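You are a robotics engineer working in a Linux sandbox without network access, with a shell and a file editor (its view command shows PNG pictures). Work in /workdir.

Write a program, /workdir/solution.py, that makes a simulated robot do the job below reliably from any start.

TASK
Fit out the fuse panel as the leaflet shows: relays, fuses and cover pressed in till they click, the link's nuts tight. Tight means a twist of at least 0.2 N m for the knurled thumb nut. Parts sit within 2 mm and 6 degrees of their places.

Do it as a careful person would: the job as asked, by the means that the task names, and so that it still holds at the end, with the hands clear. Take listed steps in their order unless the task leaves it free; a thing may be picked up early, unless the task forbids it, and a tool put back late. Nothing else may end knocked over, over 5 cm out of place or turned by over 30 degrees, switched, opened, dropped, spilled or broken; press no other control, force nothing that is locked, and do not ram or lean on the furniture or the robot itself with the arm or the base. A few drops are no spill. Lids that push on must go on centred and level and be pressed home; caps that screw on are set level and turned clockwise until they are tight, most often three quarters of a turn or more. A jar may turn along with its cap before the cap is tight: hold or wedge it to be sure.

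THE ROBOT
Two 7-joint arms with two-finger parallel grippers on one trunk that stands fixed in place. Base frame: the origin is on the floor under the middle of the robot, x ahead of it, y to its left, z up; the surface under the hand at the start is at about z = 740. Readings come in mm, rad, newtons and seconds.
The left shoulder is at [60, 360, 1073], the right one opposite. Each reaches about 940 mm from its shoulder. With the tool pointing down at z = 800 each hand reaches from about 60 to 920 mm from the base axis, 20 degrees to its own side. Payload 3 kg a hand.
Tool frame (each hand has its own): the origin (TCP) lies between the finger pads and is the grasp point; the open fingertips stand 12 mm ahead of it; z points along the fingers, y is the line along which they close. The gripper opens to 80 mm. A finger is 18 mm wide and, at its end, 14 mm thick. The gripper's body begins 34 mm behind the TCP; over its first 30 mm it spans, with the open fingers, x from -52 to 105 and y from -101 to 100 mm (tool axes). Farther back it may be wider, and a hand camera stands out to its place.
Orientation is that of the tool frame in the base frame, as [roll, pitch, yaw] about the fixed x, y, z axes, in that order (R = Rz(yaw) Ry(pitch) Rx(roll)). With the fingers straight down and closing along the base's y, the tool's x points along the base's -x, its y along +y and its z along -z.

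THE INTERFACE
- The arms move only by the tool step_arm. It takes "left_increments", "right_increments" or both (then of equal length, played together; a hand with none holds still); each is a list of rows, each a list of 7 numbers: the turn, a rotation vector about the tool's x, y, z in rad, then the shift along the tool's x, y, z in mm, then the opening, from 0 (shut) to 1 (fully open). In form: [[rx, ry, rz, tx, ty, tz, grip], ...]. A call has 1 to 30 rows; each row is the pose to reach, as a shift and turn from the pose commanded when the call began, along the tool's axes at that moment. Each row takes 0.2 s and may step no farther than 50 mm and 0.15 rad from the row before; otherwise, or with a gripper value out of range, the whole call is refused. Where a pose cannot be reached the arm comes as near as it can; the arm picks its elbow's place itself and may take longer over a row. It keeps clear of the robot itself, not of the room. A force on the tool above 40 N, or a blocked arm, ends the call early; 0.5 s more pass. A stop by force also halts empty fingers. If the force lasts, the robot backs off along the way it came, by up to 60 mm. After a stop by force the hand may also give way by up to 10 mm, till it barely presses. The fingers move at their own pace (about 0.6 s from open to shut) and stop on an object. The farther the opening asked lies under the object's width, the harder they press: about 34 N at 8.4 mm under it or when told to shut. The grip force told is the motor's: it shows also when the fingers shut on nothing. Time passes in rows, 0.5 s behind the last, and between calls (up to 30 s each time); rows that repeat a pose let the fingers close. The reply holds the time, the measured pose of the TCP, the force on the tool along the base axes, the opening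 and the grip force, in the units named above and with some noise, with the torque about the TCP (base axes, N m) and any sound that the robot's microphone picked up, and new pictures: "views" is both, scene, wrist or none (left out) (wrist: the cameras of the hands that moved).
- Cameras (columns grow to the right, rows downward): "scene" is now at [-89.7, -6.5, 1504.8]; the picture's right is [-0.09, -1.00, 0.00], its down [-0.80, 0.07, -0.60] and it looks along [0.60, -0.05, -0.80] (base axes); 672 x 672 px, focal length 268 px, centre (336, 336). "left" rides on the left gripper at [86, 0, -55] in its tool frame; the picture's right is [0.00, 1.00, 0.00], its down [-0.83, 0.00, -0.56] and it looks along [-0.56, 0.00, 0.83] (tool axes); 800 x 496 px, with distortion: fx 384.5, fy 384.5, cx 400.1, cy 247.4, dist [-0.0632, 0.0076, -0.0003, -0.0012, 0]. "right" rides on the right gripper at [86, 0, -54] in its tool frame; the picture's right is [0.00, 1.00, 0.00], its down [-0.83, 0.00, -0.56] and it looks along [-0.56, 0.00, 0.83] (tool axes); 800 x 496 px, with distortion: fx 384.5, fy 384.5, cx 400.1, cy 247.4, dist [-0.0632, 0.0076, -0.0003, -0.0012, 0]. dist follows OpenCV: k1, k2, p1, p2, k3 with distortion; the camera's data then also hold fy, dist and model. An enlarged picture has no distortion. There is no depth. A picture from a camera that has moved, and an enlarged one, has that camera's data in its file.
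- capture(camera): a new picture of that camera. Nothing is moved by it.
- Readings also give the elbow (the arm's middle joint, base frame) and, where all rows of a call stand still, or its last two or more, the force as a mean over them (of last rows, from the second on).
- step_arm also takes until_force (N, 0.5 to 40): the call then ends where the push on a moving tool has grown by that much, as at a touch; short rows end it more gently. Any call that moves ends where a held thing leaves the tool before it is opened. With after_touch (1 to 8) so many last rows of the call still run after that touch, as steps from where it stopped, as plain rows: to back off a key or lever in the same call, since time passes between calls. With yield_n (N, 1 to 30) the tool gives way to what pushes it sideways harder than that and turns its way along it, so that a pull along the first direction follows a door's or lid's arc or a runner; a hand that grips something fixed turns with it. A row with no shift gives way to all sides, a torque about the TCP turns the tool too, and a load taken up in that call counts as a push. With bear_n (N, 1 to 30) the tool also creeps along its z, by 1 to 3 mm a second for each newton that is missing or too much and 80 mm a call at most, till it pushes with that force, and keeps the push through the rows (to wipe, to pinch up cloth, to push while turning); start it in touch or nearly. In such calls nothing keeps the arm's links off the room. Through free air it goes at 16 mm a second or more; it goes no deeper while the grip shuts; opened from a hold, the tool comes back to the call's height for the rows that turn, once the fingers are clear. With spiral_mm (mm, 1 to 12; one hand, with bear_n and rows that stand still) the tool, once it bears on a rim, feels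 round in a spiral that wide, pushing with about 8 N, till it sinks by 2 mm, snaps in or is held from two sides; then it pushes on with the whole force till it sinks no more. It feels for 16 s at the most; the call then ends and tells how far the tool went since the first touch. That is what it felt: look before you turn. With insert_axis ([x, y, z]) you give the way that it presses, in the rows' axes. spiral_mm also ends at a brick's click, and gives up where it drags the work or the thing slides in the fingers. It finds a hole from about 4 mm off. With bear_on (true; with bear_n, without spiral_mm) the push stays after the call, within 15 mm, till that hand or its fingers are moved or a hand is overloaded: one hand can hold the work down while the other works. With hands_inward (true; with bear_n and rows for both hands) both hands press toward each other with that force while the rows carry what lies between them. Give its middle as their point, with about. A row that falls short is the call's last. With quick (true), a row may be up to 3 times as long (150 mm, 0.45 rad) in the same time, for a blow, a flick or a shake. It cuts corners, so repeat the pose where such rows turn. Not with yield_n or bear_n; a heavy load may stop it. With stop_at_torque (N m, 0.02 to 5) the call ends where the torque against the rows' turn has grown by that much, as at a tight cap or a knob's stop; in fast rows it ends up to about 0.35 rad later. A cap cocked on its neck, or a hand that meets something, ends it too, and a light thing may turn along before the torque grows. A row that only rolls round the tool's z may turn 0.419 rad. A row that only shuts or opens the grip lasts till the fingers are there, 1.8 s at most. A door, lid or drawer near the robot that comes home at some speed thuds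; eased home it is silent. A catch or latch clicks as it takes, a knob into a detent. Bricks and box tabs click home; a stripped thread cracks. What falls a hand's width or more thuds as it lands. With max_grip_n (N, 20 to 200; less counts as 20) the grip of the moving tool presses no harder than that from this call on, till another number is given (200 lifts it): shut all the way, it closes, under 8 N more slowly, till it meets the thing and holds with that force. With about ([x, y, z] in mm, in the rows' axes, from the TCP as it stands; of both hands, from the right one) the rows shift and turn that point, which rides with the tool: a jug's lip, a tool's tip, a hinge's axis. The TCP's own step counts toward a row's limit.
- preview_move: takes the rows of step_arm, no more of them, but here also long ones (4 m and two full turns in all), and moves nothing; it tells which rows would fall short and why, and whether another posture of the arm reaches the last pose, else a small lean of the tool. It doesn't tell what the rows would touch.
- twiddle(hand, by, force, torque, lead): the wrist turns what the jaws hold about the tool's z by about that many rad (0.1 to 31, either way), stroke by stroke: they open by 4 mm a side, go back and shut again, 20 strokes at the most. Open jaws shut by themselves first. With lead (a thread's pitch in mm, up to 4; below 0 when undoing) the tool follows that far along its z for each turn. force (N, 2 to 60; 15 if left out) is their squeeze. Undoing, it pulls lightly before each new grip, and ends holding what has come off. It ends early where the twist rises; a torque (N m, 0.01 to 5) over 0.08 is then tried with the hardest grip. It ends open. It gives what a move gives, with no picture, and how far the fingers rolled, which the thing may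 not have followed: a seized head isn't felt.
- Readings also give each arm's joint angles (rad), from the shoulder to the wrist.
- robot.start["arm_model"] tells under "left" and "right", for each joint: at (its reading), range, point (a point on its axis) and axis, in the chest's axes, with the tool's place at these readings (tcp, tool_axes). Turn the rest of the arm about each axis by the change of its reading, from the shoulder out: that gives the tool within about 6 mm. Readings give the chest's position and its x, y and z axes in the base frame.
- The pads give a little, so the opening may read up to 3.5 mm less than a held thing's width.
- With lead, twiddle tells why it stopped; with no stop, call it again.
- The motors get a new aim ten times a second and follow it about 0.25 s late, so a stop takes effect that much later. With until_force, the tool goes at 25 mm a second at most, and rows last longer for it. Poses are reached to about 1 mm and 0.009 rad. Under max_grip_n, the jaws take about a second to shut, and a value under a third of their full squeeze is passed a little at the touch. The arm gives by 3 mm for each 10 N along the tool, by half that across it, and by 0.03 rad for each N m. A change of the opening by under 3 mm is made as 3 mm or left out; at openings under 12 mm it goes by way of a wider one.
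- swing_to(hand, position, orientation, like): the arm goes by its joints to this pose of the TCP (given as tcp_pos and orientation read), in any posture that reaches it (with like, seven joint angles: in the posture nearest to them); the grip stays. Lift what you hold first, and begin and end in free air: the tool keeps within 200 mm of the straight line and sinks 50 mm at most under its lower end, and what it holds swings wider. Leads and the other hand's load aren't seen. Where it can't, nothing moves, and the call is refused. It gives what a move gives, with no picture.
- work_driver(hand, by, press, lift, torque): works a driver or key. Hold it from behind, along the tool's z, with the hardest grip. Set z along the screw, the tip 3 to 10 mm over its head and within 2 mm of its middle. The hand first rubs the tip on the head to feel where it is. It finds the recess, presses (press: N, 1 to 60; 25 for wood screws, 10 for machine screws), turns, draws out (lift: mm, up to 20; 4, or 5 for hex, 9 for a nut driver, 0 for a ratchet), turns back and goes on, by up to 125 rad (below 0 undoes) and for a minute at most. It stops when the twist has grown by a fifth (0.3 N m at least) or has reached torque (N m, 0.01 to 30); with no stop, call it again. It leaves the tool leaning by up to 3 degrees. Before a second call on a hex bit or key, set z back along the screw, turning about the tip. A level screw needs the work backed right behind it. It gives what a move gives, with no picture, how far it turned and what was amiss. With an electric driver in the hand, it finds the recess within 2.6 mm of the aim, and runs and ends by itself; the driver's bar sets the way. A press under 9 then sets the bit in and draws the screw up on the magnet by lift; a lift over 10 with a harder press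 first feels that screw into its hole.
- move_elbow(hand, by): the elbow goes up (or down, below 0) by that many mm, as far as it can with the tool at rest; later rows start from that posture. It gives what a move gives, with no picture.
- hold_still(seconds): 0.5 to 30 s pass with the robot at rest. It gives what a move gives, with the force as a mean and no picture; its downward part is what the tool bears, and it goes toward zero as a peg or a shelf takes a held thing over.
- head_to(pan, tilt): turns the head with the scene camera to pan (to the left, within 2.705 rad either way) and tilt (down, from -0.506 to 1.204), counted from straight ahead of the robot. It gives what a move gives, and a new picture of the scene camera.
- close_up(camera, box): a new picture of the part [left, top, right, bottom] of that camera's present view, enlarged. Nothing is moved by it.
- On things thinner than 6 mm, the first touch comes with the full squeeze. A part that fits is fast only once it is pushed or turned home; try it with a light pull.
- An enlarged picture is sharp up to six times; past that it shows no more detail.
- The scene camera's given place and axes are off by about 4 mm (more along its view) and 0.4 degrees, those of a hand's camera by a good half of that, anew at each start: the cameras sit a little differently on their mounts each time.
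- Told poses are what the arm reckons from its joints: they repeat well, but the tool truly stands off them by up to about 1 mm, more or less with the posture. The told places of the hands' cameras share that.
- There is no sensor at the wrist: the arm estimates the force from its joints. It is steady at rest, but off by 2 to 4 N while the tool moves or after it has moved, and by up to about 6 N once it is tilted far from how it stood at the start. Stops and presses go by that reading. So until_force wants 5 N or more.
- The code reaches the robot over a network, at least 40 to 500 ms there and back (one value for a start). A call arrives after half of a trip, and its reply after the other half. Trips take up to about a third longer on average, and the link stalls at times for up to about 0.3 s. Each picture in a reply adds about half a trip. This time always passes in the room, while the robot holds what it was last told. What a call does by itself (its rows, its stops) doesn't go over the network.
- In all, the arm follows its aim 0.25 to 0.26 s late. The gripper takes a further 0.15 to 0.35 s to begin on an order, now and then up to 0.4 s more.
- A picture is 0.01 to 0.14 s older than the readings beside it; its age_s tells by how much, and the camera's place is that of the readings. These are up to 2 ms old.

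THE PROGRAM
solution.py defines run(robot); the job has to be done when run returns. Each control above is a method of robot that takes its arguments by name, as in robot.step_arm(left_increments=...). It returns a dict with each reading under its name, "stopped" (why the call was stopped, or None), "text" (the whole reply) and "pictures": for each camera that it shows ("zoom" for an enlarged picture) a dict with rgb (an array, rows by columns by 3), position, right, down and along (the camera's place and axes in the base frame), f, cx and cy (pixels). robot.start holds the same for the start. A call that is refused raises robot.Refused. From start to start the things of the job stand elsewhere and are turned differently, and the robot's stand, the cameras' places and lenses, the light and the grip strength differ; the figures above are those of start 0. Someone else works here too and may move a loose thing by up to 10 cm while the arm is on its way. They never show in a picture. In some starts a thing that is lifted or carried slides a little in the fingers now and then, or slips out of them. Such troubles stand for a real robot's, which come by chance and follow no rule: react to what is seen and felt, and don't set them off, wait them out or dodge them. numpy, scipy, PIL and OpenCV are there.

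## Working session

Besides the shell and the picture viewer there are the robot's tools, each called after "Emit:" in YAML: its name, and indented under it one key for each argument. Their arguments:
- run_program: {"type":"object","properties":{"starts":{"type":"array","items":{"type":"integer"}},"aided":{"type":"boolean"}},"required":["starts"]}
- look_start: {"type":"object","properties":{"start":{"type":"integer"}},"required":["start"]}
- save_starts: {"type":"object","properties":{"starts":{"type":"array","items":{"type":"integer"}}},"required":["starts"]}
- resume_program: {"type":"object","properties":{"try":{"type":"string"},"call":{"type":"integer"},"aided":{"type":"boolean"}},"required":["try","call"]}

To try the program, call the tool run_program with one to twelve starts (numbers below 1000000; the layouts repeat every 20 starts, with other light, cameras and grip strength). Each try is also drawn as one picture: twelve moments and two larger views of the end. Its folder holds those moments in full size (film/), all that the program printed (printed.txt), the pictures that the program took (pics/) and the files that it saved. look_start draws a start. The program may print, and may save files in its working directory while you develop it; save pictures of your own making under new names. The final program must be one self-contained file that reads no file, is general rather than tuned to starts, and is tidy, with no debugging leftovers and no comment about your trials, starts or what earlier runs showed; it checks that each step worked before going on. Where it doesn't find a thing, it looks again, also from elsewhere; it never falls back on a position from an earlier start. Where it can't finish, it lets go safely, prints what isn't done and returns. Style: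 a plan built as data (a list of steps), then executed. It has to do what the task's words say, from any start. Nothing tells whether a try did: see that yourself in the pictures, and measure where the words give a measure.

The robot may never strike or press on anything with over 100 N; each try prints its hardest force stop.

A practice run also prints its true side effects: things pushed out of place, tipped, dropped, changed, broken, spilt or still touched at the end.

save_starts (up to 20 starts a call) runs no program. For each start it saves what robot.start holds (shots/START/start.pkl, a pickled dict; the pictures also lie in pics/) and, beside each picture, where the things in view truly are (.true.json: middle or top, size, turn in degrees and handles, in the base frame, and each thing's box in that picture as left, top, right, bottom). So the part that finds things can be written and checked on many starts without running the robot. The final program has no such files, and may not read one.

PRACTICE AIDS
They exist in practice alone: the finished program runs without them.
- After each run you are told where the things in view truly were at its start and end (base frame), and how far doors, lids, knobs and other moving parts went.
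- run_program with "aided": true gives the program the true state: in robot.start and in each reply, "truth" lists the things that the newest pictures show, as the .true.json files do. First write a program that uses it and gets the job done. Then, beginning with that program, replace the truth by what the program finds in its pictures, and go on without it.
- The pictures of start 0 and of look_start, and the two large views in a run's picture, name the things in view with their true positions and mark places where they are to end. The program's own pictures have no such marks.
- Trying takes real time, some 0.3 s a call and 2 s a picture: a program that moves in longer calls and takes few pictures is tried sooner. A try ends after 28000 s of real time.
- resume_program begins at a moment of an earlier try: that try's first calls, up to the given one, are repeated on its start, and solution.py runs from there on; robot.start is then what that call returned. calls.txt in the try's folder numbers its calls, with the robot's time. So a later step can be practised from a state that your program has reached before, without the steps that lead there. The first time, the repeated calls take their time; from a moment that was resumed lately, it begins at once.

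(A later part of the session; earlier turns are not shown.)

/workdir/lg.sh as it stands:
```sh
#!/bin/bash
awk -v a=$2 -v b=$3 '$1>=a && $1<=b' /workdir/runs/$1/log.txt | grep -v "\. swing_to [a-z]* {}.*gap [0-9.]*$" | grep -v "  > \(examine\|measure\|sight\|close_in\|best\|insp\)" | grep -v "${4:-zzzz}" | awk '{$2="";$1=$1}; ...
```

```bash
cd /workdir && (./lg.sh 019_start0 160 184 "aimerr\|= \[" | head -24; ./lg.sh 019_start0 560 586 "aimerr\|= \[" | head -22; ./lg.sh 019_start12 55 62 "aimerr"; ./lg.sh 019_start12 361 367 "aimerr")| cut -c1-150; python3 -c "
import pstats;pstats.Stats('runs/019_start12/prof').sort_stats('cumtime').print_stats(26)" | tail -28 | awk '{print $1,$4,$6}' | sed 's/.*\/\(.*\)/\1/' | tr '\n' ';'
```

```text
160  = h1 in tool[-0. -0.2 13.5] up[-0.0, 0.01, -1.0] gap23.2 lag0.9 sup0.75/62 terr[0.2 -0.3 -0.4]
162  . right {uf: 7.0} [678.2 -101.4 803.8] F [-0.9 0. 1.4] gap 23.2 stops so far: 1, the hardest at 40 N
163  . right {uf: 7.0} [679. -101.9 793.5] F [3.7 -0.6 -2.7] gap 23.2 stops so far: 1, the hardest at 40 N stopped in row 5 (right hand): TOUCH
164  . right {bear: 16} [679.6 -101.7 791.3] F [-1. -1.6 15.2] gap 23.2 stops so far: 1, the hardest at 40 N
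164  > press right
165  . right {bear: 23} [679.4 -102. 790.5] F [0.8 -1. 21.7] gap 23.2 stops so far: 1, the hardest at 40 N
166  . right {bear: 30} [679.2 -102.2 790.2] F [0. -0.6 28.2] gap 23.2 stops so far: 1, the hardest at 40 N
167  . right {bear: 30.0} [678.6 -102. 789.6] F [-4.2 -1.6 31.6] gap 23.2 stops so far: 1, the hardest at 40 N
168  . right [678.3 -102. 789.2] F [-6.4 -2.5 35.2] gap 23.2 stops so far: 1, the hardest at 40 N
169  . right {bear: 1} [677.7 -102.1 788.1] F [0.4 1.5 2. ] gap 23.2 stops so far: 1, the hardest at 40 N
169  = click False F[0.4 1.5 2. ] z35.6
169  = fast False
170  . right [677.6 -103. 786.8] F [0.1 0.6 1.6] gap 31.2 stops so far: 1, the hardest at 40 N
171  . right [677.2 -103.3 831.7] F [0.3 0.8 -0.5] gap 31.2 stops so far: 1, the hardest at 40 N
171  > height_over_seat right grey relay
173  = 2.2418328647079306 sup0.81/49
173  > return_to grey relay
174  . swing_to right [349.4 -370.5 1049.9] F [1.1 1.3 0.5] gap 31.2 stops so far: 1, the hardest at 40 N
175  . left [350. 449.9 1049.7] F [0. 1.4 -0.5] gap 0.0 stops so far: 1, the hardest at 40 N
176  . swing_to left [678.2 -101.4 840.1] F [1.2 2.1 1. ] gap 0.0 stops so far: 1, the hardest at 40 N
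178  . left {uf: 7.0} [678.3 -101.1 815.7] F [1. 2.3 1.3] gap 0.0 stops so far: 1, the hardest at 40 N
179  . left {uf: 7.0} [678.5 -101. 801.1] F [-1. 2.9 5.5] gap 0.0 stops so far: 1, the hardest at 40 N
179  > press left
180  . left {bear: 23} [679. -101.1 799.2] F [-0.6 2.6 22. ] gap 0.0 heard: snap stops so far: 1, the hardest at 40 N
561  . right {uf: 7.0} [599. -57.4 815.9] F [1.2 0.4 1.3] gap 43.2 stops so far: 1, the hardest at 40 N
562  = h0 in tool[-6. -0.1 12.4] up[0.0, 0.0, -1.0] gap43.2 lag0.8 sup0.87/55 terr[0.3 0.5 -2.5]
564  . right {uf: 7.0} [599. -57.5 812.9] F [0.4 -0.9 2.5] gap 43.2 stops so far: 1, the hardest at 40 N
565  . right {uf: 7.0} [599.5 -57.8 785.5] F [-1.8 -0.7 5.8] gap 43.2 stops so far: 1, the hardest at 40 N
566  . right {bear: 22} [599.2 -57.9 784.4] F [-3.5 -0.9 21.7] gap 43.2 heard: snap stops so far: 1, the hardest at 40 N
566  > press right
567  . right {bear: 1} [599.2 -57.9 784.4] F [2.2 5.2 1.9] gap 43.2 stops so far: 1, the hardest at 40 N
567  = click True F[2.2 5.2 1.9] z32.6
567  = fast True
568  . right [599.2 -57.9 784.4] F [-1.6 -0.3 -1.2] gap 51.2 stops so far: 1, the hardest at 40 N
569  . right [599.1 -59.1 829.8] F [-2.5 0.3 0.7] gap 51.2 stops so far: 1, the hardest at 40 N
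569  > height_over_seat right clear cover
571  = 2.821510515181785 sup0.72/82
571  > return_to clear cover
572  . swing_to right [349.6 -370. 1049.7] F [0.9 -0.7 0.1] gap 51.2 stops so far: 1, the hardest at 40 N
573  . left [350. 449.8 1050.2] F [2.6 2.2 -0.7] gap 0.0 stops so far: 1, the hardest at 40 N
574  . swing_to left [599.1 -51.8 842.2] F [-0.1 1.8 -0.7] gap 0.0 stops so far: 1, the hardest at 40 N
576  . left {uf: 7.0} [598.9 -51.8 817.7] F [1.2 2.6 1.3] gap 0.0 stops so far: 1, the hardest at 40 N
577  . left {uf: 7.0} [599.2 -51.8 800.9] F [0.6 2.1 3.3] gap 0.0 stops so far: 1, the hardest at 40 N
577  > press left
578  . left {bear: 23} [599.1 -51.7 800.7] F [-0.5 2.6 23. ] gap 0.0 stops so far: 1, the hardest at 40 N
579  . left {bear: 30} [599.1 -51.7 800.6] F [-1.7 3.2 31.8] gap 0.0 stops so far: 1, the hardest at 40 N
55  = h0 in tool[-12.8 -0.2 5.5] up[-0.85, -0.06, -0.52] gap27.7 lag0.4 sup0.78/77 terr[0.2 -0.1 -1. ]
55  > hand_over left cost0.5 h0 tilt0.25
56  . right [349.6 -370.1 1050. ] F [-1.5 -0.7 0.5] gap 37.8
58  = h0 in tool[-12.1 -0.1 5.2] up[-0.83, -0.05, -0.55] gap27.7 lag0.6 sup0.80/73 terr[0.2 -0.5 -0.6]
58  !! black relay at (48, 84) on the panel: the black relay has slid in the fingers
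59  = h0 in tool[-12.8 -0.1 5.5] up[-0.85, -0.05, -0.52] gap27.7 lag0.5 sup0.80/73 terr[0.2 -1.1 -0.5]
59  > hand_over left cost0.5 h0 tilt0.25
60  . right [349.6 -370.1 1050. ] F [-1.5 -0.4 0.1] gap 37.8
62  = h0 in tool[-12.8 -0.1 5.5] up[-0.85, -0.05, -0.52] gap27.7 lag0.6 sup0.81/78 terr[-0.5 -0.4 -1.2]
361  . left [604.7 236.8 815.6] F [1.3 -0.1 0.4] gap 28.3
362  = h0 in tool[-8.5 0.1 11.1] up[-1.0, -0.0, -0.01] gap28.3 lag0.5 sup0.79/53 terr[-0.1 -0.3 -0.6]
362  > hand_over left cost0.7 h0 tilt0.00
363  . right [350. -369.9 1050.1] F [-0.8 -1. 0.2] gap 39.2
366  = h0 in tool[-6.3 0.1 12.6] up[-1.0, -0.0, 0.02] gap28.0 lag0.4 sup0.78/54 terr[-0.5 -1.4 -0.3]
366  !! orange fuse at (-28, 0) on the panel: the orange fuse has slid in the fingers
367  = h0 in tool[-6.4 0.1 12.7] up[-1.0, -0.0, 0.02] gap28.0 lag0.4 sup0.81/50 terr[-0.5 -1.5 -0.3]
367  > put_down left
1 2417.751 solution.py:2497(run);40 2414.753 solution.py:2552(g);663 2212.349 solution.py:2536(g);robot_link.py:63(call);robot_link.py:45(_answer);robot_link.py:21(nap);9203 2207.379 {built-in;6 2200.313 solution.py:2474(carry_out);39 2200.312 solution.py:2462(work_on);53 2200.309 solution.py:2433(advance);441 1875.448 solution.py:1381(call);13 1112.613 solution.py:2256(insert);282 706.264 solution.py:1178(play);2 651.155 solution.py:2296(tighten);22 581.661 solution.py:2394(fetch);131 523.402 solution.py:1150(travel);149 518.078 solution.py:1128(swing);16 503.937 solution.py:2007(pick_up);27 362.600 solution.py:2124(move_on);221 337.439 solution.py:998(close_up);144 335.960 solution.py:2596(glide);144 335.919 solution.py:1191(glide);24 320.040 solution.py:1576(look_round);11 275.253 solution.py:2053(hand_over);54 217.055 solution.py:1199(rub);52 214.781 solution.py:1203(bear);  ;  ;
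```

```bash
cd /workdir && wc -l src/*.py && cat mk.sh && cat dev_tail.py && cat src/k_plan.py
```

```text
   192 src/a_math.py
   182 src/b_shapes.py
   318 src/c_vision.py
   129 src/c_vision2.py
   124 src/d_chain.py
   294 src/e_arms.py
   110 src/f_kinds.py
   211 src/g_cell.py
   202 src/g_look.py
   203 src/h_grasp.py
   249 src/i_handle.py
   135 src/j_fit.py
   161 src/k_plan.py
  2510 total
#!/bin/bash
# mk.sh final | mk.sh "python settings"
cd /workdir
if [ "$1" = final ]; then cat src/*.py > solution.py; else
{ cat src/*.py; echo; echo "VERBOSE=1;LIMIT=4500;MAXSET=14;PROFILE=0;ONLY=();MORE=();KEEP=('sight','examine_load','measure_panel','height_over_seat','inspect')"; echo "$1"; cat dev_tail.py; } > solution.py; fi
python3 -m py_compile solution.py && python3 -m pyflakes solution.py 2>/dev/null | head


# ================================================================ DEV
import time, pickle, os, traceback, functools, resource, cProfile, sys as _s
np.set_printoptions(precision=1, suppress=True, linewidth=200)
cv2.setNumThreads(1)
LOG = open('log.txt', 'w', buffering=1)
T0 = time.time(); STATE = dict(depth=0, calls=0, truth={}, cell=None, pic=0)
_print = print
def say(*a): _print(f"{STATE['calls']:4d} {STATE.get('clock',0):5.0f}" + ' ' * (1 + 2 * STATE['depth']), *a, file=LOG)
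class Limit(Exception): pass
def print(*a): STATE['prints'] = STATE.get('prints', 0) + 1; say('!!', *a); _print(f"[{STATE['calls']}]", *a)
OFF = {'fuse': 6.35, 'relay': 5.5, 'thumb nut': 6, 'battery link': 1.5, 'cover': 0}
def terr(part, p):
    T = [x for x in STATE['truth'].values() if part.kind.name in x['name'] and 'board' not in x['name'] and 'panel' not in x['name'] and (part.kind not in (FUSE_KIND, RELAY_KIND) or part.colour in x['name'])]
    if not T or p is None: return ''
    c = apply(p, (0, 0, -OFF[part.kind.name])); x = min(T, key=lambda x: length(c - x['centre']))
    return f"terr{c - x['centre']}"
class Spy:
    def __init__(s, r): s.r = r; s.start = r.start; s.Refused = r.Refused
    def __getattr__(s, k):
        f = getattr(s.r, k)
        def g(**kw):
            STATE['calls'] += 1
            if time.time() - T0 > LIMIT or STATE.get('prints', 0) > MAXSET: raise Limit()
            try: o = f(**kw)
            except s.r.Refused as e: say('REFUSED', k, e); raise
            if 'clock' in o: STATE['clock'] = o['clock']
            if k == 'close_up': STATE['pic'] += 1
            if o.get('truth'): STATE['truth'] = {(t['name'], i): t for i, t in enumerate(o['truth'])}
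            extra = [l for l in o['text'].split('\n') if l and not l.startswith(('left_', 'right_', 'chest', 'head pan', 'clock', 'left joints', 'right joints'))] if k != 'close_up' else []
            h = kw.get('hand') or ('left' if 'left_increments' in kw else 'right')
            opts = {a: b for a, b in kw.items() if a in ('bear_n', 'until_force')}
            if k != 'close_up' and (extra or VERBOSE): say('.', k, h, opts, np.array(o[h + '_tcp_pos']), 'F', np.array(o[h + '_ft_force']), 'gap', o[h + '_finger_gap'], *[e.replace('the force on the tool changed by as much as was asked','TOUCH').split('; the commanded pose now')[0][:200] for e in extra])
            return o
        return g
def traced(name, after=None, before=None):
    f = globals()[name]
    def g(*a, **k):
        say('>', name, *[str(x) if isinstance(x, (Part, Job)) else x.name for x in a if isinstance(x, (Part, Job, Arm))], before(*a) if before else '')
        STATE['depth'] += 1
        try:
            r = f(*a, **k)
            if after: say('=', after(r, *a))
            return r
        finally:
            STATE['depth'] -= 1
            if name in KEEP and 'args' in STATE: draw(name); del STATE['args']
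    globals()[name] = g
_fit = fit
def fit(shape, guesses, pictures, screens=Boxes(), *a, **k):
    r = _fit(shape, guesses, pictures, screens, *a, **k); STATE['last'] = r[0]
    STATE['args'] = shape, pictures, screens
    return r
_likeliest = likeliest
def likeliest(*a): STATE['last'] = _likeliest(*a); return STATE['last']
GAMMA = (255 * (np.arange(256) / 255.) ** 0.7).astype('u1')
def draw(who):
    shape, pictures, screens = STATE['args']
    for k, p in enumerate(pictures[:2]):
        im = GAMMA[p.rgb[..., ::-1]].copy()
        for u in outline(shape, STATE['last'].pose[None], p, screens).pixels: cv2.circle(im, tuple((u * 16).round().astype(int)), 20, (255, 0, 255), -1, cv2.LINE_AA, 4)
        cv2.imwrite(f"fit_{STATE['calls']:04d}_{who}{k or ''}.jpg", im[::-1, ::-1], [1, 75])
def sup(): l = STATE['last']; return f"sup{l.support:.2f}/{l.amount:.0f}"
def gdesc(g): return 'None' if g is None else f"{g.part} {g.arm.name} h{g.part.kind.handles.index(g.handle)} cost{g.cost:.1f} tilt{tilt_of(g.tool):.2f} genes{np.round(g.genes,2).tolist()} at{g.tool[:3,3]}"
def gripdesc(arm): g = inverse(arm.grip); return f"h{arm.load.kind.handles.index(arm.handle) if arm.handle else None} in tool{g[:3,3]} up{np.round(g[:3,2],2).tolist()} gap{arm.gap}"
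traced('best_grasp', lambda r, *a: gdesc(r))
traced('inspect', lambda r, arm, part: f"{part.pose[:3,3]} {sup()} {terr(part, part.pose)}")
traced('sight', lambda r, arm, part, e, *a: f"{sup()} d{(STATE['last'].pose-e)[:3,3]} a{apart(STATE['last'].pose,e)[1]:.3f} {terr(part, r)}")
traced('close_in', lambda r, arm, part, h, t: f"miss{(arm.tool-t)[:3,3]} gap{arm.gap}")
traced('examine_load', lambda r, arm: f"{gripdesc(arm)} lag{length((arm.camera.tool_in(STATE['args'][1][0])-arm.tool)[:3,3]):.1f} {sup()} {terr(arm.load, arm.load_pose())}")
traced('measure_panel', lambda r, arm, c: f"{arm.cell.panel[:3,3]} yaw{np.degrees(heading(arm.cell.panel)):.2f} {sup()}")
traced('height_over_seat', lambda r, arm, part: f"{r} {sup()}")
traced('hand_over', before=lambda e, g, f: f"cost{f[0]:.1f} h{g.load.kind.handles.index(f[1])} tilt{tilt_of(f[2]):.2f}")
traced('insert', lambda r, e, arm, f: f"fast {r}")
traced('press', lambda r, arm, *a: f"click {r} F{arm.force} z{arm.load_pose()[2,3]-arm.cell.panel[2,3] if arm.load else 0:.1f}")
traced('look_for', lambda r, c, part, *a: f"{None if part.pose is None else (part.pose[:3,3], np.round(part.pose[2,:3],2).tolist())} {terr(part, part.pose)}")
traced('drag', lambda r, c, part: f"to {part.last_seen}")
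traced('survey_zone', lambda r, c, *a: f"missing{[str(p) for p in c.lost()]}")
traced('survey', lambda r, c: f"panel{c.panel[:3,3]} missing{[str(p) for p in c.parts if p.pose is None]} cpu{time.process_time():.0f}")
for n in ('work_on', 'pick_up', 'put_down', 'tighten', 'return_to') + MORE: traced(n)
_glide = Arm.glide
def glide(self, target, *a, **k):
    r = _glide(self, target, *a, **k)
    if VERBOSE and r: say('  aimerr', (self.tool - target)[:3, 3], f'{apart(self.tool, target)[1]:.3f}')
    return r
Arm.glide = glide
_run = run
def run(robot):
    global make_plan
    mp = make_plan
    if ONLY:
        def make_plan():
            plan = mp()
            for i, job in enumerate(j for s in plan for j in s.jobs): job.done = i not in ONLY
            return plan
    prof = cProfile.Profile()
    try: prof.runcall(_run, Spy(robot)) if PROFILE else _run(Spy(robot))
    except Limit: _print('LIMIT')
    except Exception: say(traceback.format_exc()); _print(traceback.format_exc()[-500:])
    finally:
        if PROFILE: prof.dump_stats('prof')
        _print(f"real{time.time()-T0:.0f} cpu{time.process_time():.0f} {resource.getrusage(0).ru_maxrss//1024}MB clock{STATE.get('clock',0):.0f} calls{STATE['calls']} pics{STATE['pic']}")
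# ---------------------------------------------------------------- the plan

class Job:
    """One part to be fitted into one seat of the panel."""

    def __init__(self, kind, colour, place, height):
        self.kind, self.colour, self.seat = kind, colour, shift(*place, height)
        self.part = None  # the part that stands in the seat
        self.height = 0.0  # how far over home it was last seen
        self.fast = False  # whether it has clicked, or was felt to be tight
        self.returns = 0  # how often a hand has come back to it
        self.done = False

    def __str__(self):
        return f'{self.colour} {self.kind.name} at ({self.seat[0, 3]:.0f}, {self.seat[1, 3]:.0f}) on the panel'

    def take(self, cell, part):
        self.part, part.seat = part, self.seat
        cell.set_panel(cell.panel)

    def give_up(self):
        """The part has to be taken out and fitted anew."""
        self.part.lose(self.part.pose[:3, 3])
        self.part = None


Step = namedtuple('Step', 'name fasten jobs')


def make_plan():
    """The leaflet's steps, in its order."""
    def jobs(kind, colours, spots, height):
        return [Job(kind, colour, place, height) for colour, place in zip(colours, spots)]

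    return [
        Step('plug in the relays', press, jobs(RELAY_KIND, ('black', 'blue', 'grey'), RELAY_PLACES, 33.5)),
        Step('plug in the first fuses', press, jobs(FUSE_KIND, ('green', 'yellow', 'red'), FUSE_PLACES[:3], 33.0)),
        Step('plug in the other fuses', press, jobs(FUSE_KIND, ('yellow', 'orange', 'green'), FUSE_PLACES[3:], 33.0)),
        Step('lay the link on its studs', settle, jobs(LINK_KIND, ('red',), [(0, -88)], 29.0)),
        Step('tighten the nuts', tighten, jobs(NUT_KIND, ('black', 'black'), STUD_PLACES, 41.0)),
        Step('press on the cover', press, jobs(COVER_KIND, ('clear',), [(-28, 36)], 33.5)),
    ]


def fetch(errand, job, patient):
    """Pick up a part for the job, or make room for that; if patient, False where there is no easy way yet."""
    cell = errand.cell
    parts = [part for part in cell.parts if part.kind is job.kind and part.colour == job.colour and part.seat is None]
    if all(part.pose is None for part in parts):
        look_for(cell, parts[0], thorough=True)
    parts = [part for part in parts if part.pose is not None]
    if not parts:
        raise Setback('the part is not to be found')
    parts = [part for part in parts if PANEL.solid[:1].grown((0, 0, 80)).at(cell.panel).distance(part.pose[:3, 3]) < 0] or parts
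    for part in parts:
        offsets = inverse(errand.seats) @ part.pose
        if not job.returns and np.any((length(offsets[:, :2, 3]) < 2.5) & (offsets[:, 2, 3] < 10) & (offsets[:, 2, 2] > 0.99)
                                      & (offsets[:, 0, 0] > 0.95)):
            job.height, job.fast = offsets[0, 2, 3], False
            job.take(cell, part)
            return True
    grasp = best_grasp(errand, parts)
    if patient and (grasp is None or grasp.cost > 6):
        return False
    part = min(parts, key=lambda part: part.drags) if grasp is None else grasp.part
    if grasp is None or (grasp.cost > 9 and not part.drags):
        drag(cell, part)
    else:
        pick_up(errand, grasp)
    return True


def check(arm, job):
    """Take the hand away, and see whether the part is home."""
    let_go(arm)
    height = height_over_seat(arm, job.part)
    if height is None:
        job.give_up()
        raise Setback('the part is not in its seat')
    job.height = height
    job.done = height < HOME and (job.fast or (job.returns > 0 and job.kind is not NUT_KIND))


def advance(cell, job, fasten, patient):
    """Do the next thing that a job needs; False if it is better left till later."""
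    relocate(cell)
    errand = Errand(cell, job.kind, job.seat)
    arm = next((arm for arm in cell.arms if arm.load), None)
    unsought = [part for part in cell.lost() if not part.sought]
    if arm and (arm.load.kind, arm.load.colour) != (job.kind, job.colour):
        put_down(arm)
    elif arm:
        part = arm.load
        if move_on(errand, arm):
            job.fast, job.returns, job.height = insert(errand, arm, fasten), 0, 0.0
            job.take(cell, part)
            check(arm, job)
    elif job.part and job.returns < 3:
        job.returns += 1
        arm = return_to(cell, job.part, job.height)
        job.fast |= fasten(arm)
        check(arm, job)
    elif job.part:
        job.give_up()
        raise Setback('the part does not go home')
    elif unsought:
        look_for(cell, unsought[0], thorough=False)
    else:
        return fetch(errand, job, patient)
    return True


def work_on(cell, job, fasten, patient):
    """One round of work on a job."""
    setbacks = 0
    for _ in range(20):
        try:
            if job.done or setbacks > 4 or not advance(cell, job, fasten, patient):
                return
        except Setback as setback:
            print(f'{job}: {setback}')
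            setbacks += 1


def carry_out(cell, step):
    """Work through a step's jobs, the easy ones first; True if all are done."""
    for patient in (True, False, False):
        for job in step.jobs:
            work_on(cell, job, step.fasten, patient)
    return all(job.done for job in step.jobs)


def stand_down(cell):
    """Put down whatever is held, and take the hands out of the way."""
    for arm in cell.arms:
        if arm.load:
            with suppress(Setback):
                put_down(arm)
        if arm.load:
            with suppress(Setback):
                arm.glide(raised(arm.aim, cell.bench[2, 3] - arm.aim[2, 3]), until_force=6)
                let_go(arm)
    for arm in cell.arms:
        with suppress(Setback):
            arm.park()


def run(robot):
    plan = make_plan()
    cell = Cell(robot, [Part(job.kind, job.colour) for step in plan for job in step.jobs])
    try:
        survey(cell)
        for step in plan:
            if not carry_out(cell, step):
                break
    except Setback as setback:
        print(f'Stopped: {setback}')
    finally:
        stand_down(cell)
    undone = [f'Not done: {step.name}: {job}' for step in plan for job in step.jobs if not job.done]
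    print('\n'.join(undone) or 'The panel is fitted out.')
```

```bash
cd /workdir && cat src/j_fit.py src/f_kinds.py
```

```text
# ---------------------------------------------------------------- fitting the parts

HOME = 2.4  # a part that stands no higher than this over its seat is home


def measure_panel(arm, centre):
    """Measure where the panel is, by a picture of its surroundings of a point."""
    cell = arm.cell
    pictures = [arm.camera.picture_of(centre, 70)]
    screens = cell.parts_in_view()
    if arm.load:
        screens += arm.load.kind.shape.opaque.at(arm.load_pose())
    guesses = [cell.panel @ shift(x, y) for x, y in ((0, 0), (4, 0), (-4, 0), (0, 4), (0, -4))]
    seen = fit(PANEL, guesses, pictures, screens, windows=COARSE + (0.35,), freedom=SLIGHTLY, slop=0.01)[0]
    if seen.support < 0.3:
        cell.moved.add(PANEL)
        raise Setback('the panel is not where it was')
    cell.set_panel(shift(*centre) @ levelled(inverse(shift(*centre)) @ seen.pose))


def line_up(errand, arm):
    """Bring the load to just above its seat; returns the seat's pose."""
    cell, kind, part = errand.cell, errand.kind, arm.load
    _, twin, joints = errand.best_seat(arm, arm.handle, arm.grip)
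    seat = errand.seat @ kind.twins[twin]
    arm.other.park()
    arm.travel(raised(cell.panel @ seat, kind.hover + 18) @ arm.grip, joints)
    for _ in range(4):
        handle = arm.handle
        examine_load(arm)
        if arm.handle is not handle or errand.fitting(arm, handle, arm.grip[None])[0, twin] >= BARRED:
            raise Setback(f'the {part} has slid in the fingers')
        measure_panel(arm, (cell.panel @ seat)[:3, 3])
        target = raised(cell.panel @ seat, kind.hover) @ arm.grip
        distance, angle = apart(arm.tool, target)
        if distance < 2.5 and angle < 0.05:
            break
        arm.glide(target, until_force=TOUCH)
    return cell.panel @ seat


def insert(errand, arm, fasten):
    """Lower the load into its seat, feeling for the opening if need be, and fasten it; True if that was felt or heard."""
    kind, part, seat = errand.kind, arm.load, line_up(errand, arm)

    def height():
        return (arm.load_pose() - seat)[2, 3]

    errand.cell.clicked = False
    arm.glide(raised(seat, kind.hover - 3) @ arm.grip, until_force=TOUCH)
    arm.glide(raised(seat, -2) @ arm.grip, step=4, until_force=TOUCH)
    for radius in (0, 1.0, 1.8):
        if radius:
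            arm.bear(max(3, 0.6 * kind.push))
            arm.wiggle(max(3, 0.6 * kind.push), radius)
        arm.bear(kind.push)
        if errand.cell.clicked or height() < kind.entered:
            fast = fasten(arm)
            if fast or arm.load is None or height() < HOME:
                return fast
    arm.bear(1)
    arm.glide(raised(seat, kind.hover + 18) @ arm.grip)
    raise Setback(f'the {part} does not go in')


def press(arm):
    """Push down, harder and harder, until there is a click; True if there is."""
    for force in (23, 30, 35):
        if not arm.cell.clicked:
            arm.bear(force)
    arm.bear(1)
    return arm.cell.clicked


def settle(arm):
    """For a part that only has to lie in its place."""
    arm.bear(4)
    arm.bear(1)
    return True


def tighten(arm):
    """Run a nut down until it is tight; True if it is. From a grip that is off its axis, only start it."""
    if arm.load and (tilt_of(arm.grip) > 0.06 or length(np.cross(arm.grip[:3, 3], arm.grip[:3, 2])) > 1.4):
        nut = shift(*arm.load_pose()[:3, 3])
        start = np.array([as_six(inverse(arm.tool) @ nut @ turn(-0.12 * k * Z) @ inverse(nut) @ arm.tool) for k in range(1, 9)])
        arm.rub(start, 3)
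        arm.bear(1)
        arm.load = None
        return False
    arm.load = None
    for torque in (0.3, 0.3, 0.3, 0.3, 0.26, 0.23):
        reply = arm.cell.call('twiddle', hand=arm.name, by=25, force=15, torque=torque, lead=1.0)
        if 'torque asked for' in (reply['stopped'] or ''):
            return True
    return False


def return_to(cell, part, height):
    """Come back to a part that stands in its seat: open fingers round a nut, else shut ones on top. Returns the arm."""
    kind, place = part.kind, raised(part.pose, height)
    if kind is NUT_KIND:
        handle = kind.handles[0]
        opening, tools, costs = handle.width + 10, place @ kind.twins @ handle.from_above([0])[0], 0
    else:
        opening, (tools, costs) = SHUT, fingertips_on(place @ shift(z=kind.body[2]), (PI / 2, -PI / 2))
    arm, tool = handiest(cell, tools, costs)
    arm.other.park()
    arm.set_fingers(opening)
    arm.travel(raised(tool, 40))
    before = cell.panel
    measure_panel(arm, place[:3, 3])
    tool = cell.panel @ inverse(before) @ tool
    arm.glide(raised(tool, 15), until_force=TOUCH)
    arm.glide(raised(tool, -3 * (opening == SHUT)), until_force=TOUCH)
    cell.clicked = False
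    return arm


def height_over_seat(arm, part):
    """By pictures: how far a fitted part stands over its seat; None if it is not in it."""
    cell, shape = arm.cell, part.kind.shape
    measure_panel(arm, part.pose[:3, 3])
    pictures = [arm.camera.picture_of_part(shape, raised(part.pose, 4), 12)]
    for slop in (0.2, 0.5):
        seen = fit(shape, [raised(part.pose, z) for z in (0, 2.5, 5, 7.5, 10)], pictures, cell.screens(but=part), part.tint,
                   COARSE[3:], (0.05, 0.05, 6, 0.01, 0.01, 0.01), slop=slop)[0]
        if seen.support > 0.35:
            return (seen.pose - part.pose)[2, 3]
        if len(pictures) == 1:
            pictures = look_round(arm, [part.pose[:3, 3]], shape.size + 45, 180, 2)
            refresh(cell, pictures, part.pose[:3, 3], 20)
    return None


# ---------------------------------------------------------------- the kinds of part

class Handle:
    """Two opposite faces by which a part can be held. In its frame y is the closing line and z points down."""

    def __init__(self, axis, width, face, centre=(0, 0, 0), cost=0.0, overlaps=(), avoid=Boxes(), grit=1.0):
        down = Y if axis is Z else -Z
        self.frame = pose(np.c_[np.cross(axis, down), axis, down], centre)
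        self.width, self.face, self.cost, self.overlaps, self.avoid = width, face, cost, overlaps, avoid
        self.round = face[0] == 0
        xs, zs = ((np.arange(n) + 0.5 - n / 2) * 2 * half / n for half in face for n in [int(min(half, 7 + half / 3)) + 1])
        self.sides = [np.float32(apply(self.frame, list(itertools.product(xs, [y], zs))))
                      for y in ((0,) if self.round else (width / 2, -width / 2))]
        self.weight = grit * max(2 * face[0], 1) * 2 * face[1] / len(self.sides[0])

    def contact(self, grips):
        """How many mm2 of the faces lie well on the pads, for tool poses in the part's frame."""
        areas, back = [], inverse(grips).astype(np.float32)
        for side in self.sides:
            x, z = (back[..., k, :3] @ side.T + back[..., k, 3:] for k in (0, 2))
            areas.append((ramp(np.abs(x), 9, 7) * ramp(z, FINGERTIP, FINGERTIP - 2) * ramp(z, -5, -3)).sum(-1))
        return self.weight * np.min(areas, axis=0)

    def squared(self, grip):
        """The nearest grip that lies flat on both faces."""
        closing = grip[:3, 1]
        axis = unit(closing * (1, 1, 0)) if self.round else self.frame[:3, 1] * np.sign(closing @ self.frame[:3, 1])
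        position = grip[:3, 3] - axis * (axis @ (grip[:3, 3] - self.frame[:3, 3]))
        return shift(*position) @ turn_onto(closing, axis) @ pose(grip[:3, :3])

    def holds(self, grip, gap):
        distance, angle = apart(grip, self.squared(grip))
        return distance < 2 and angle < 0.12 and abs(gap + 1 - self.width) < 2.5

    def from_above(self, tilts):
        """Grips on the top of the part."""
        return np.array([self.frame @ shift(z=-self.face[1]) @ turn(tilt * Y) @ shift(z=overlap - FINGERTIP) @ way
                         for tilt in tilts for overlap in self.overlaps for way in (np.eye(4), HALF_TURN)])


class Kind:
    """One kind of part: how it looks and lies, how it is held, and how it goes into its seat."""

    def __init__(self, name, shape, body, attitudes, lookalikes, handles, rests, twins, tilts, hover, push, entered, side):
        self.name, self.shape = name, shape
        self.side = side  # 1 if it is kept left of the panel, -1 if right
        self.body = np.array(body)  # half the size of the coloured body
        self.attitudes, self.lookalikes = attitudes, lookalikes  # where recognition starts, and what it may confuse
        self.handles = handles
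        self.rests = rests  # which of its directions may point up when it is put down; the first is the best
        self.twins = turns(np.arange(twins) * 2 * PI / twins, Z)  # turns that leave it as it is
        self.tilts = tilts  # how the hand may lean while fitting it
        self.hover = hover  # height over its seat at which it is just clear of the panel
        self.push, self.entered = push, entered  # once in its opening, this force takes it under this height


TIPPED = [(0.5, 1, 0), (-0.5, 1, 0), (0, 1, 0.5), (0, 1, -0.5)]
LEANS = (0, 0.25, -0.25, 0.5, -0.5)
FUSE_KIND = Kind(
    'fuse', FUSE, (14.55, 4.45, 10.8), attitudes([X, Y, Z, (0, 1, 1.3), (1.3, 1, 0)] + TIPPED, 8, PI), CUBE_TURNS,
    handles=[Handle(X, 29.1, (4.45, 10.8), overlaps=(7.5, 10, 12.5), grit=1.3), Handle(Y, 8.9, (14.55, 10.8), cost=0.3),
             Handle(Z, 34.3, (7, 0.4), (0, 0, -6.35), cost=1.5, grit=5.5)],
    rests=(Y, -Y), twins=2, tilts=LEANS, hover=24, push=16, entered=8, side=1)
RELAY_KIND = Kind(
    'relay', RELAY, (12, 14, 13.5), attitudes([X, Y, Z, (1, 1, 1)] + TIPPED, 8, PI), CUBE_TURNS,
    handles=[Handle(Y, 28, (12, 13.5), overlaps=(8, 12, 16)), Handle(X, 24, (14, 13.5), overlaps=(8, 12, 16)),
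             Handle(Z, 38, (7, 7), (0, 0, -5.5), cost=1.2, grit=0.4)],
    rests=(Z, X, -X, Y, -Y), twins=2, tilts=LEANS, hover=21, push=16, entered=7.5, side=1)
NUT_KIND = Kind(
    'thumb nut', NUT, (9, 9, 5),
    attitudes([Z, -Z], 4) + attitudes([X, (1, 0, 0.6), (1, 0, -0.6), (1, 0, 2), (1, 0, -2)], 12), [turn(PI * X)],
    handles=[Handle(X, 25.6, (0, 5), overlaps=(8,), grit=14),
             Handle(X, 14, (0, 6), (0, 0, -11), cost=0.2, avoid=NUT.solid[:6], grit=12),
             Handle(Z, 22, (5, 5), (0, 0, -6), cost=1.0)],
    rests=(Z, -Z), twins=12, tilts=(0,), hover=14, push=3, entered=9.5, side=-1)
LINK_KIND = Kind(
    'battery link', LINK, (6.9, 9.4, 5), attitudes([Z, -Z, Y, (0.25, 0, 1), (-0.25, 0, 1)], 18, PI),
    [turn(k * PI / 2 * X) for k in range(4)],
    handles=[Handle(Y, 18.9, (6.9, 6.5), (0, 0, -1.5), overlaps=(7, 10)),
             Handle(X, 13.8, (9.4, 5), cost=0.6, overlaps=(7.5,), avoid=LINK.solid[:1]),
             Handle(Y, 18, (38, 1.5), (0, 0, -6.5), cost=1.5, grit=1.5)],
    rests=(Z,), twins=2, tilts=LEANS, hover=17, push=4, entered=4, side=-1)
COVER_KIND = Kind(
    'cover', COVER, (22.2, 75, 14.6), [], [],
    handles=[Handle(X, 44.4, (14, 14.6), overlaps=(10, 16)), Handle(X, 44.4, (60, 14.6), cost=2.0),
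             Handle(Z, 29.2, (20, 60), cost=2.0)],
    rests=(Z, X, -X), twins=1, tilts=LEANS, hover=31, push=22, entered=5, side=-1)


class Part:
    """A part: where it lies (None in a hand or when that is not known), and its seat in the panel once fitted."""

    def __init__(self, kind, colour):
        self.kind, self.colour = kind, colour
        self.tint = colour if colour in COLOURS else None
        self.pose = self.seat = self.last_seen = None
        self.mishaps = []  # tool poses from which it was not picked up
        self.sought = False
        self.drags = 0

    def __str__(self):
        return f'{self.colour} {self.kind.name}'

    def solid(self):
        return self.kind.shape.solid.at(self.pose)

    def lose(self, where):
        self.pose, self.seat, self.last_seen, self.mishaps, self.sought = None, None, where, [], False
```

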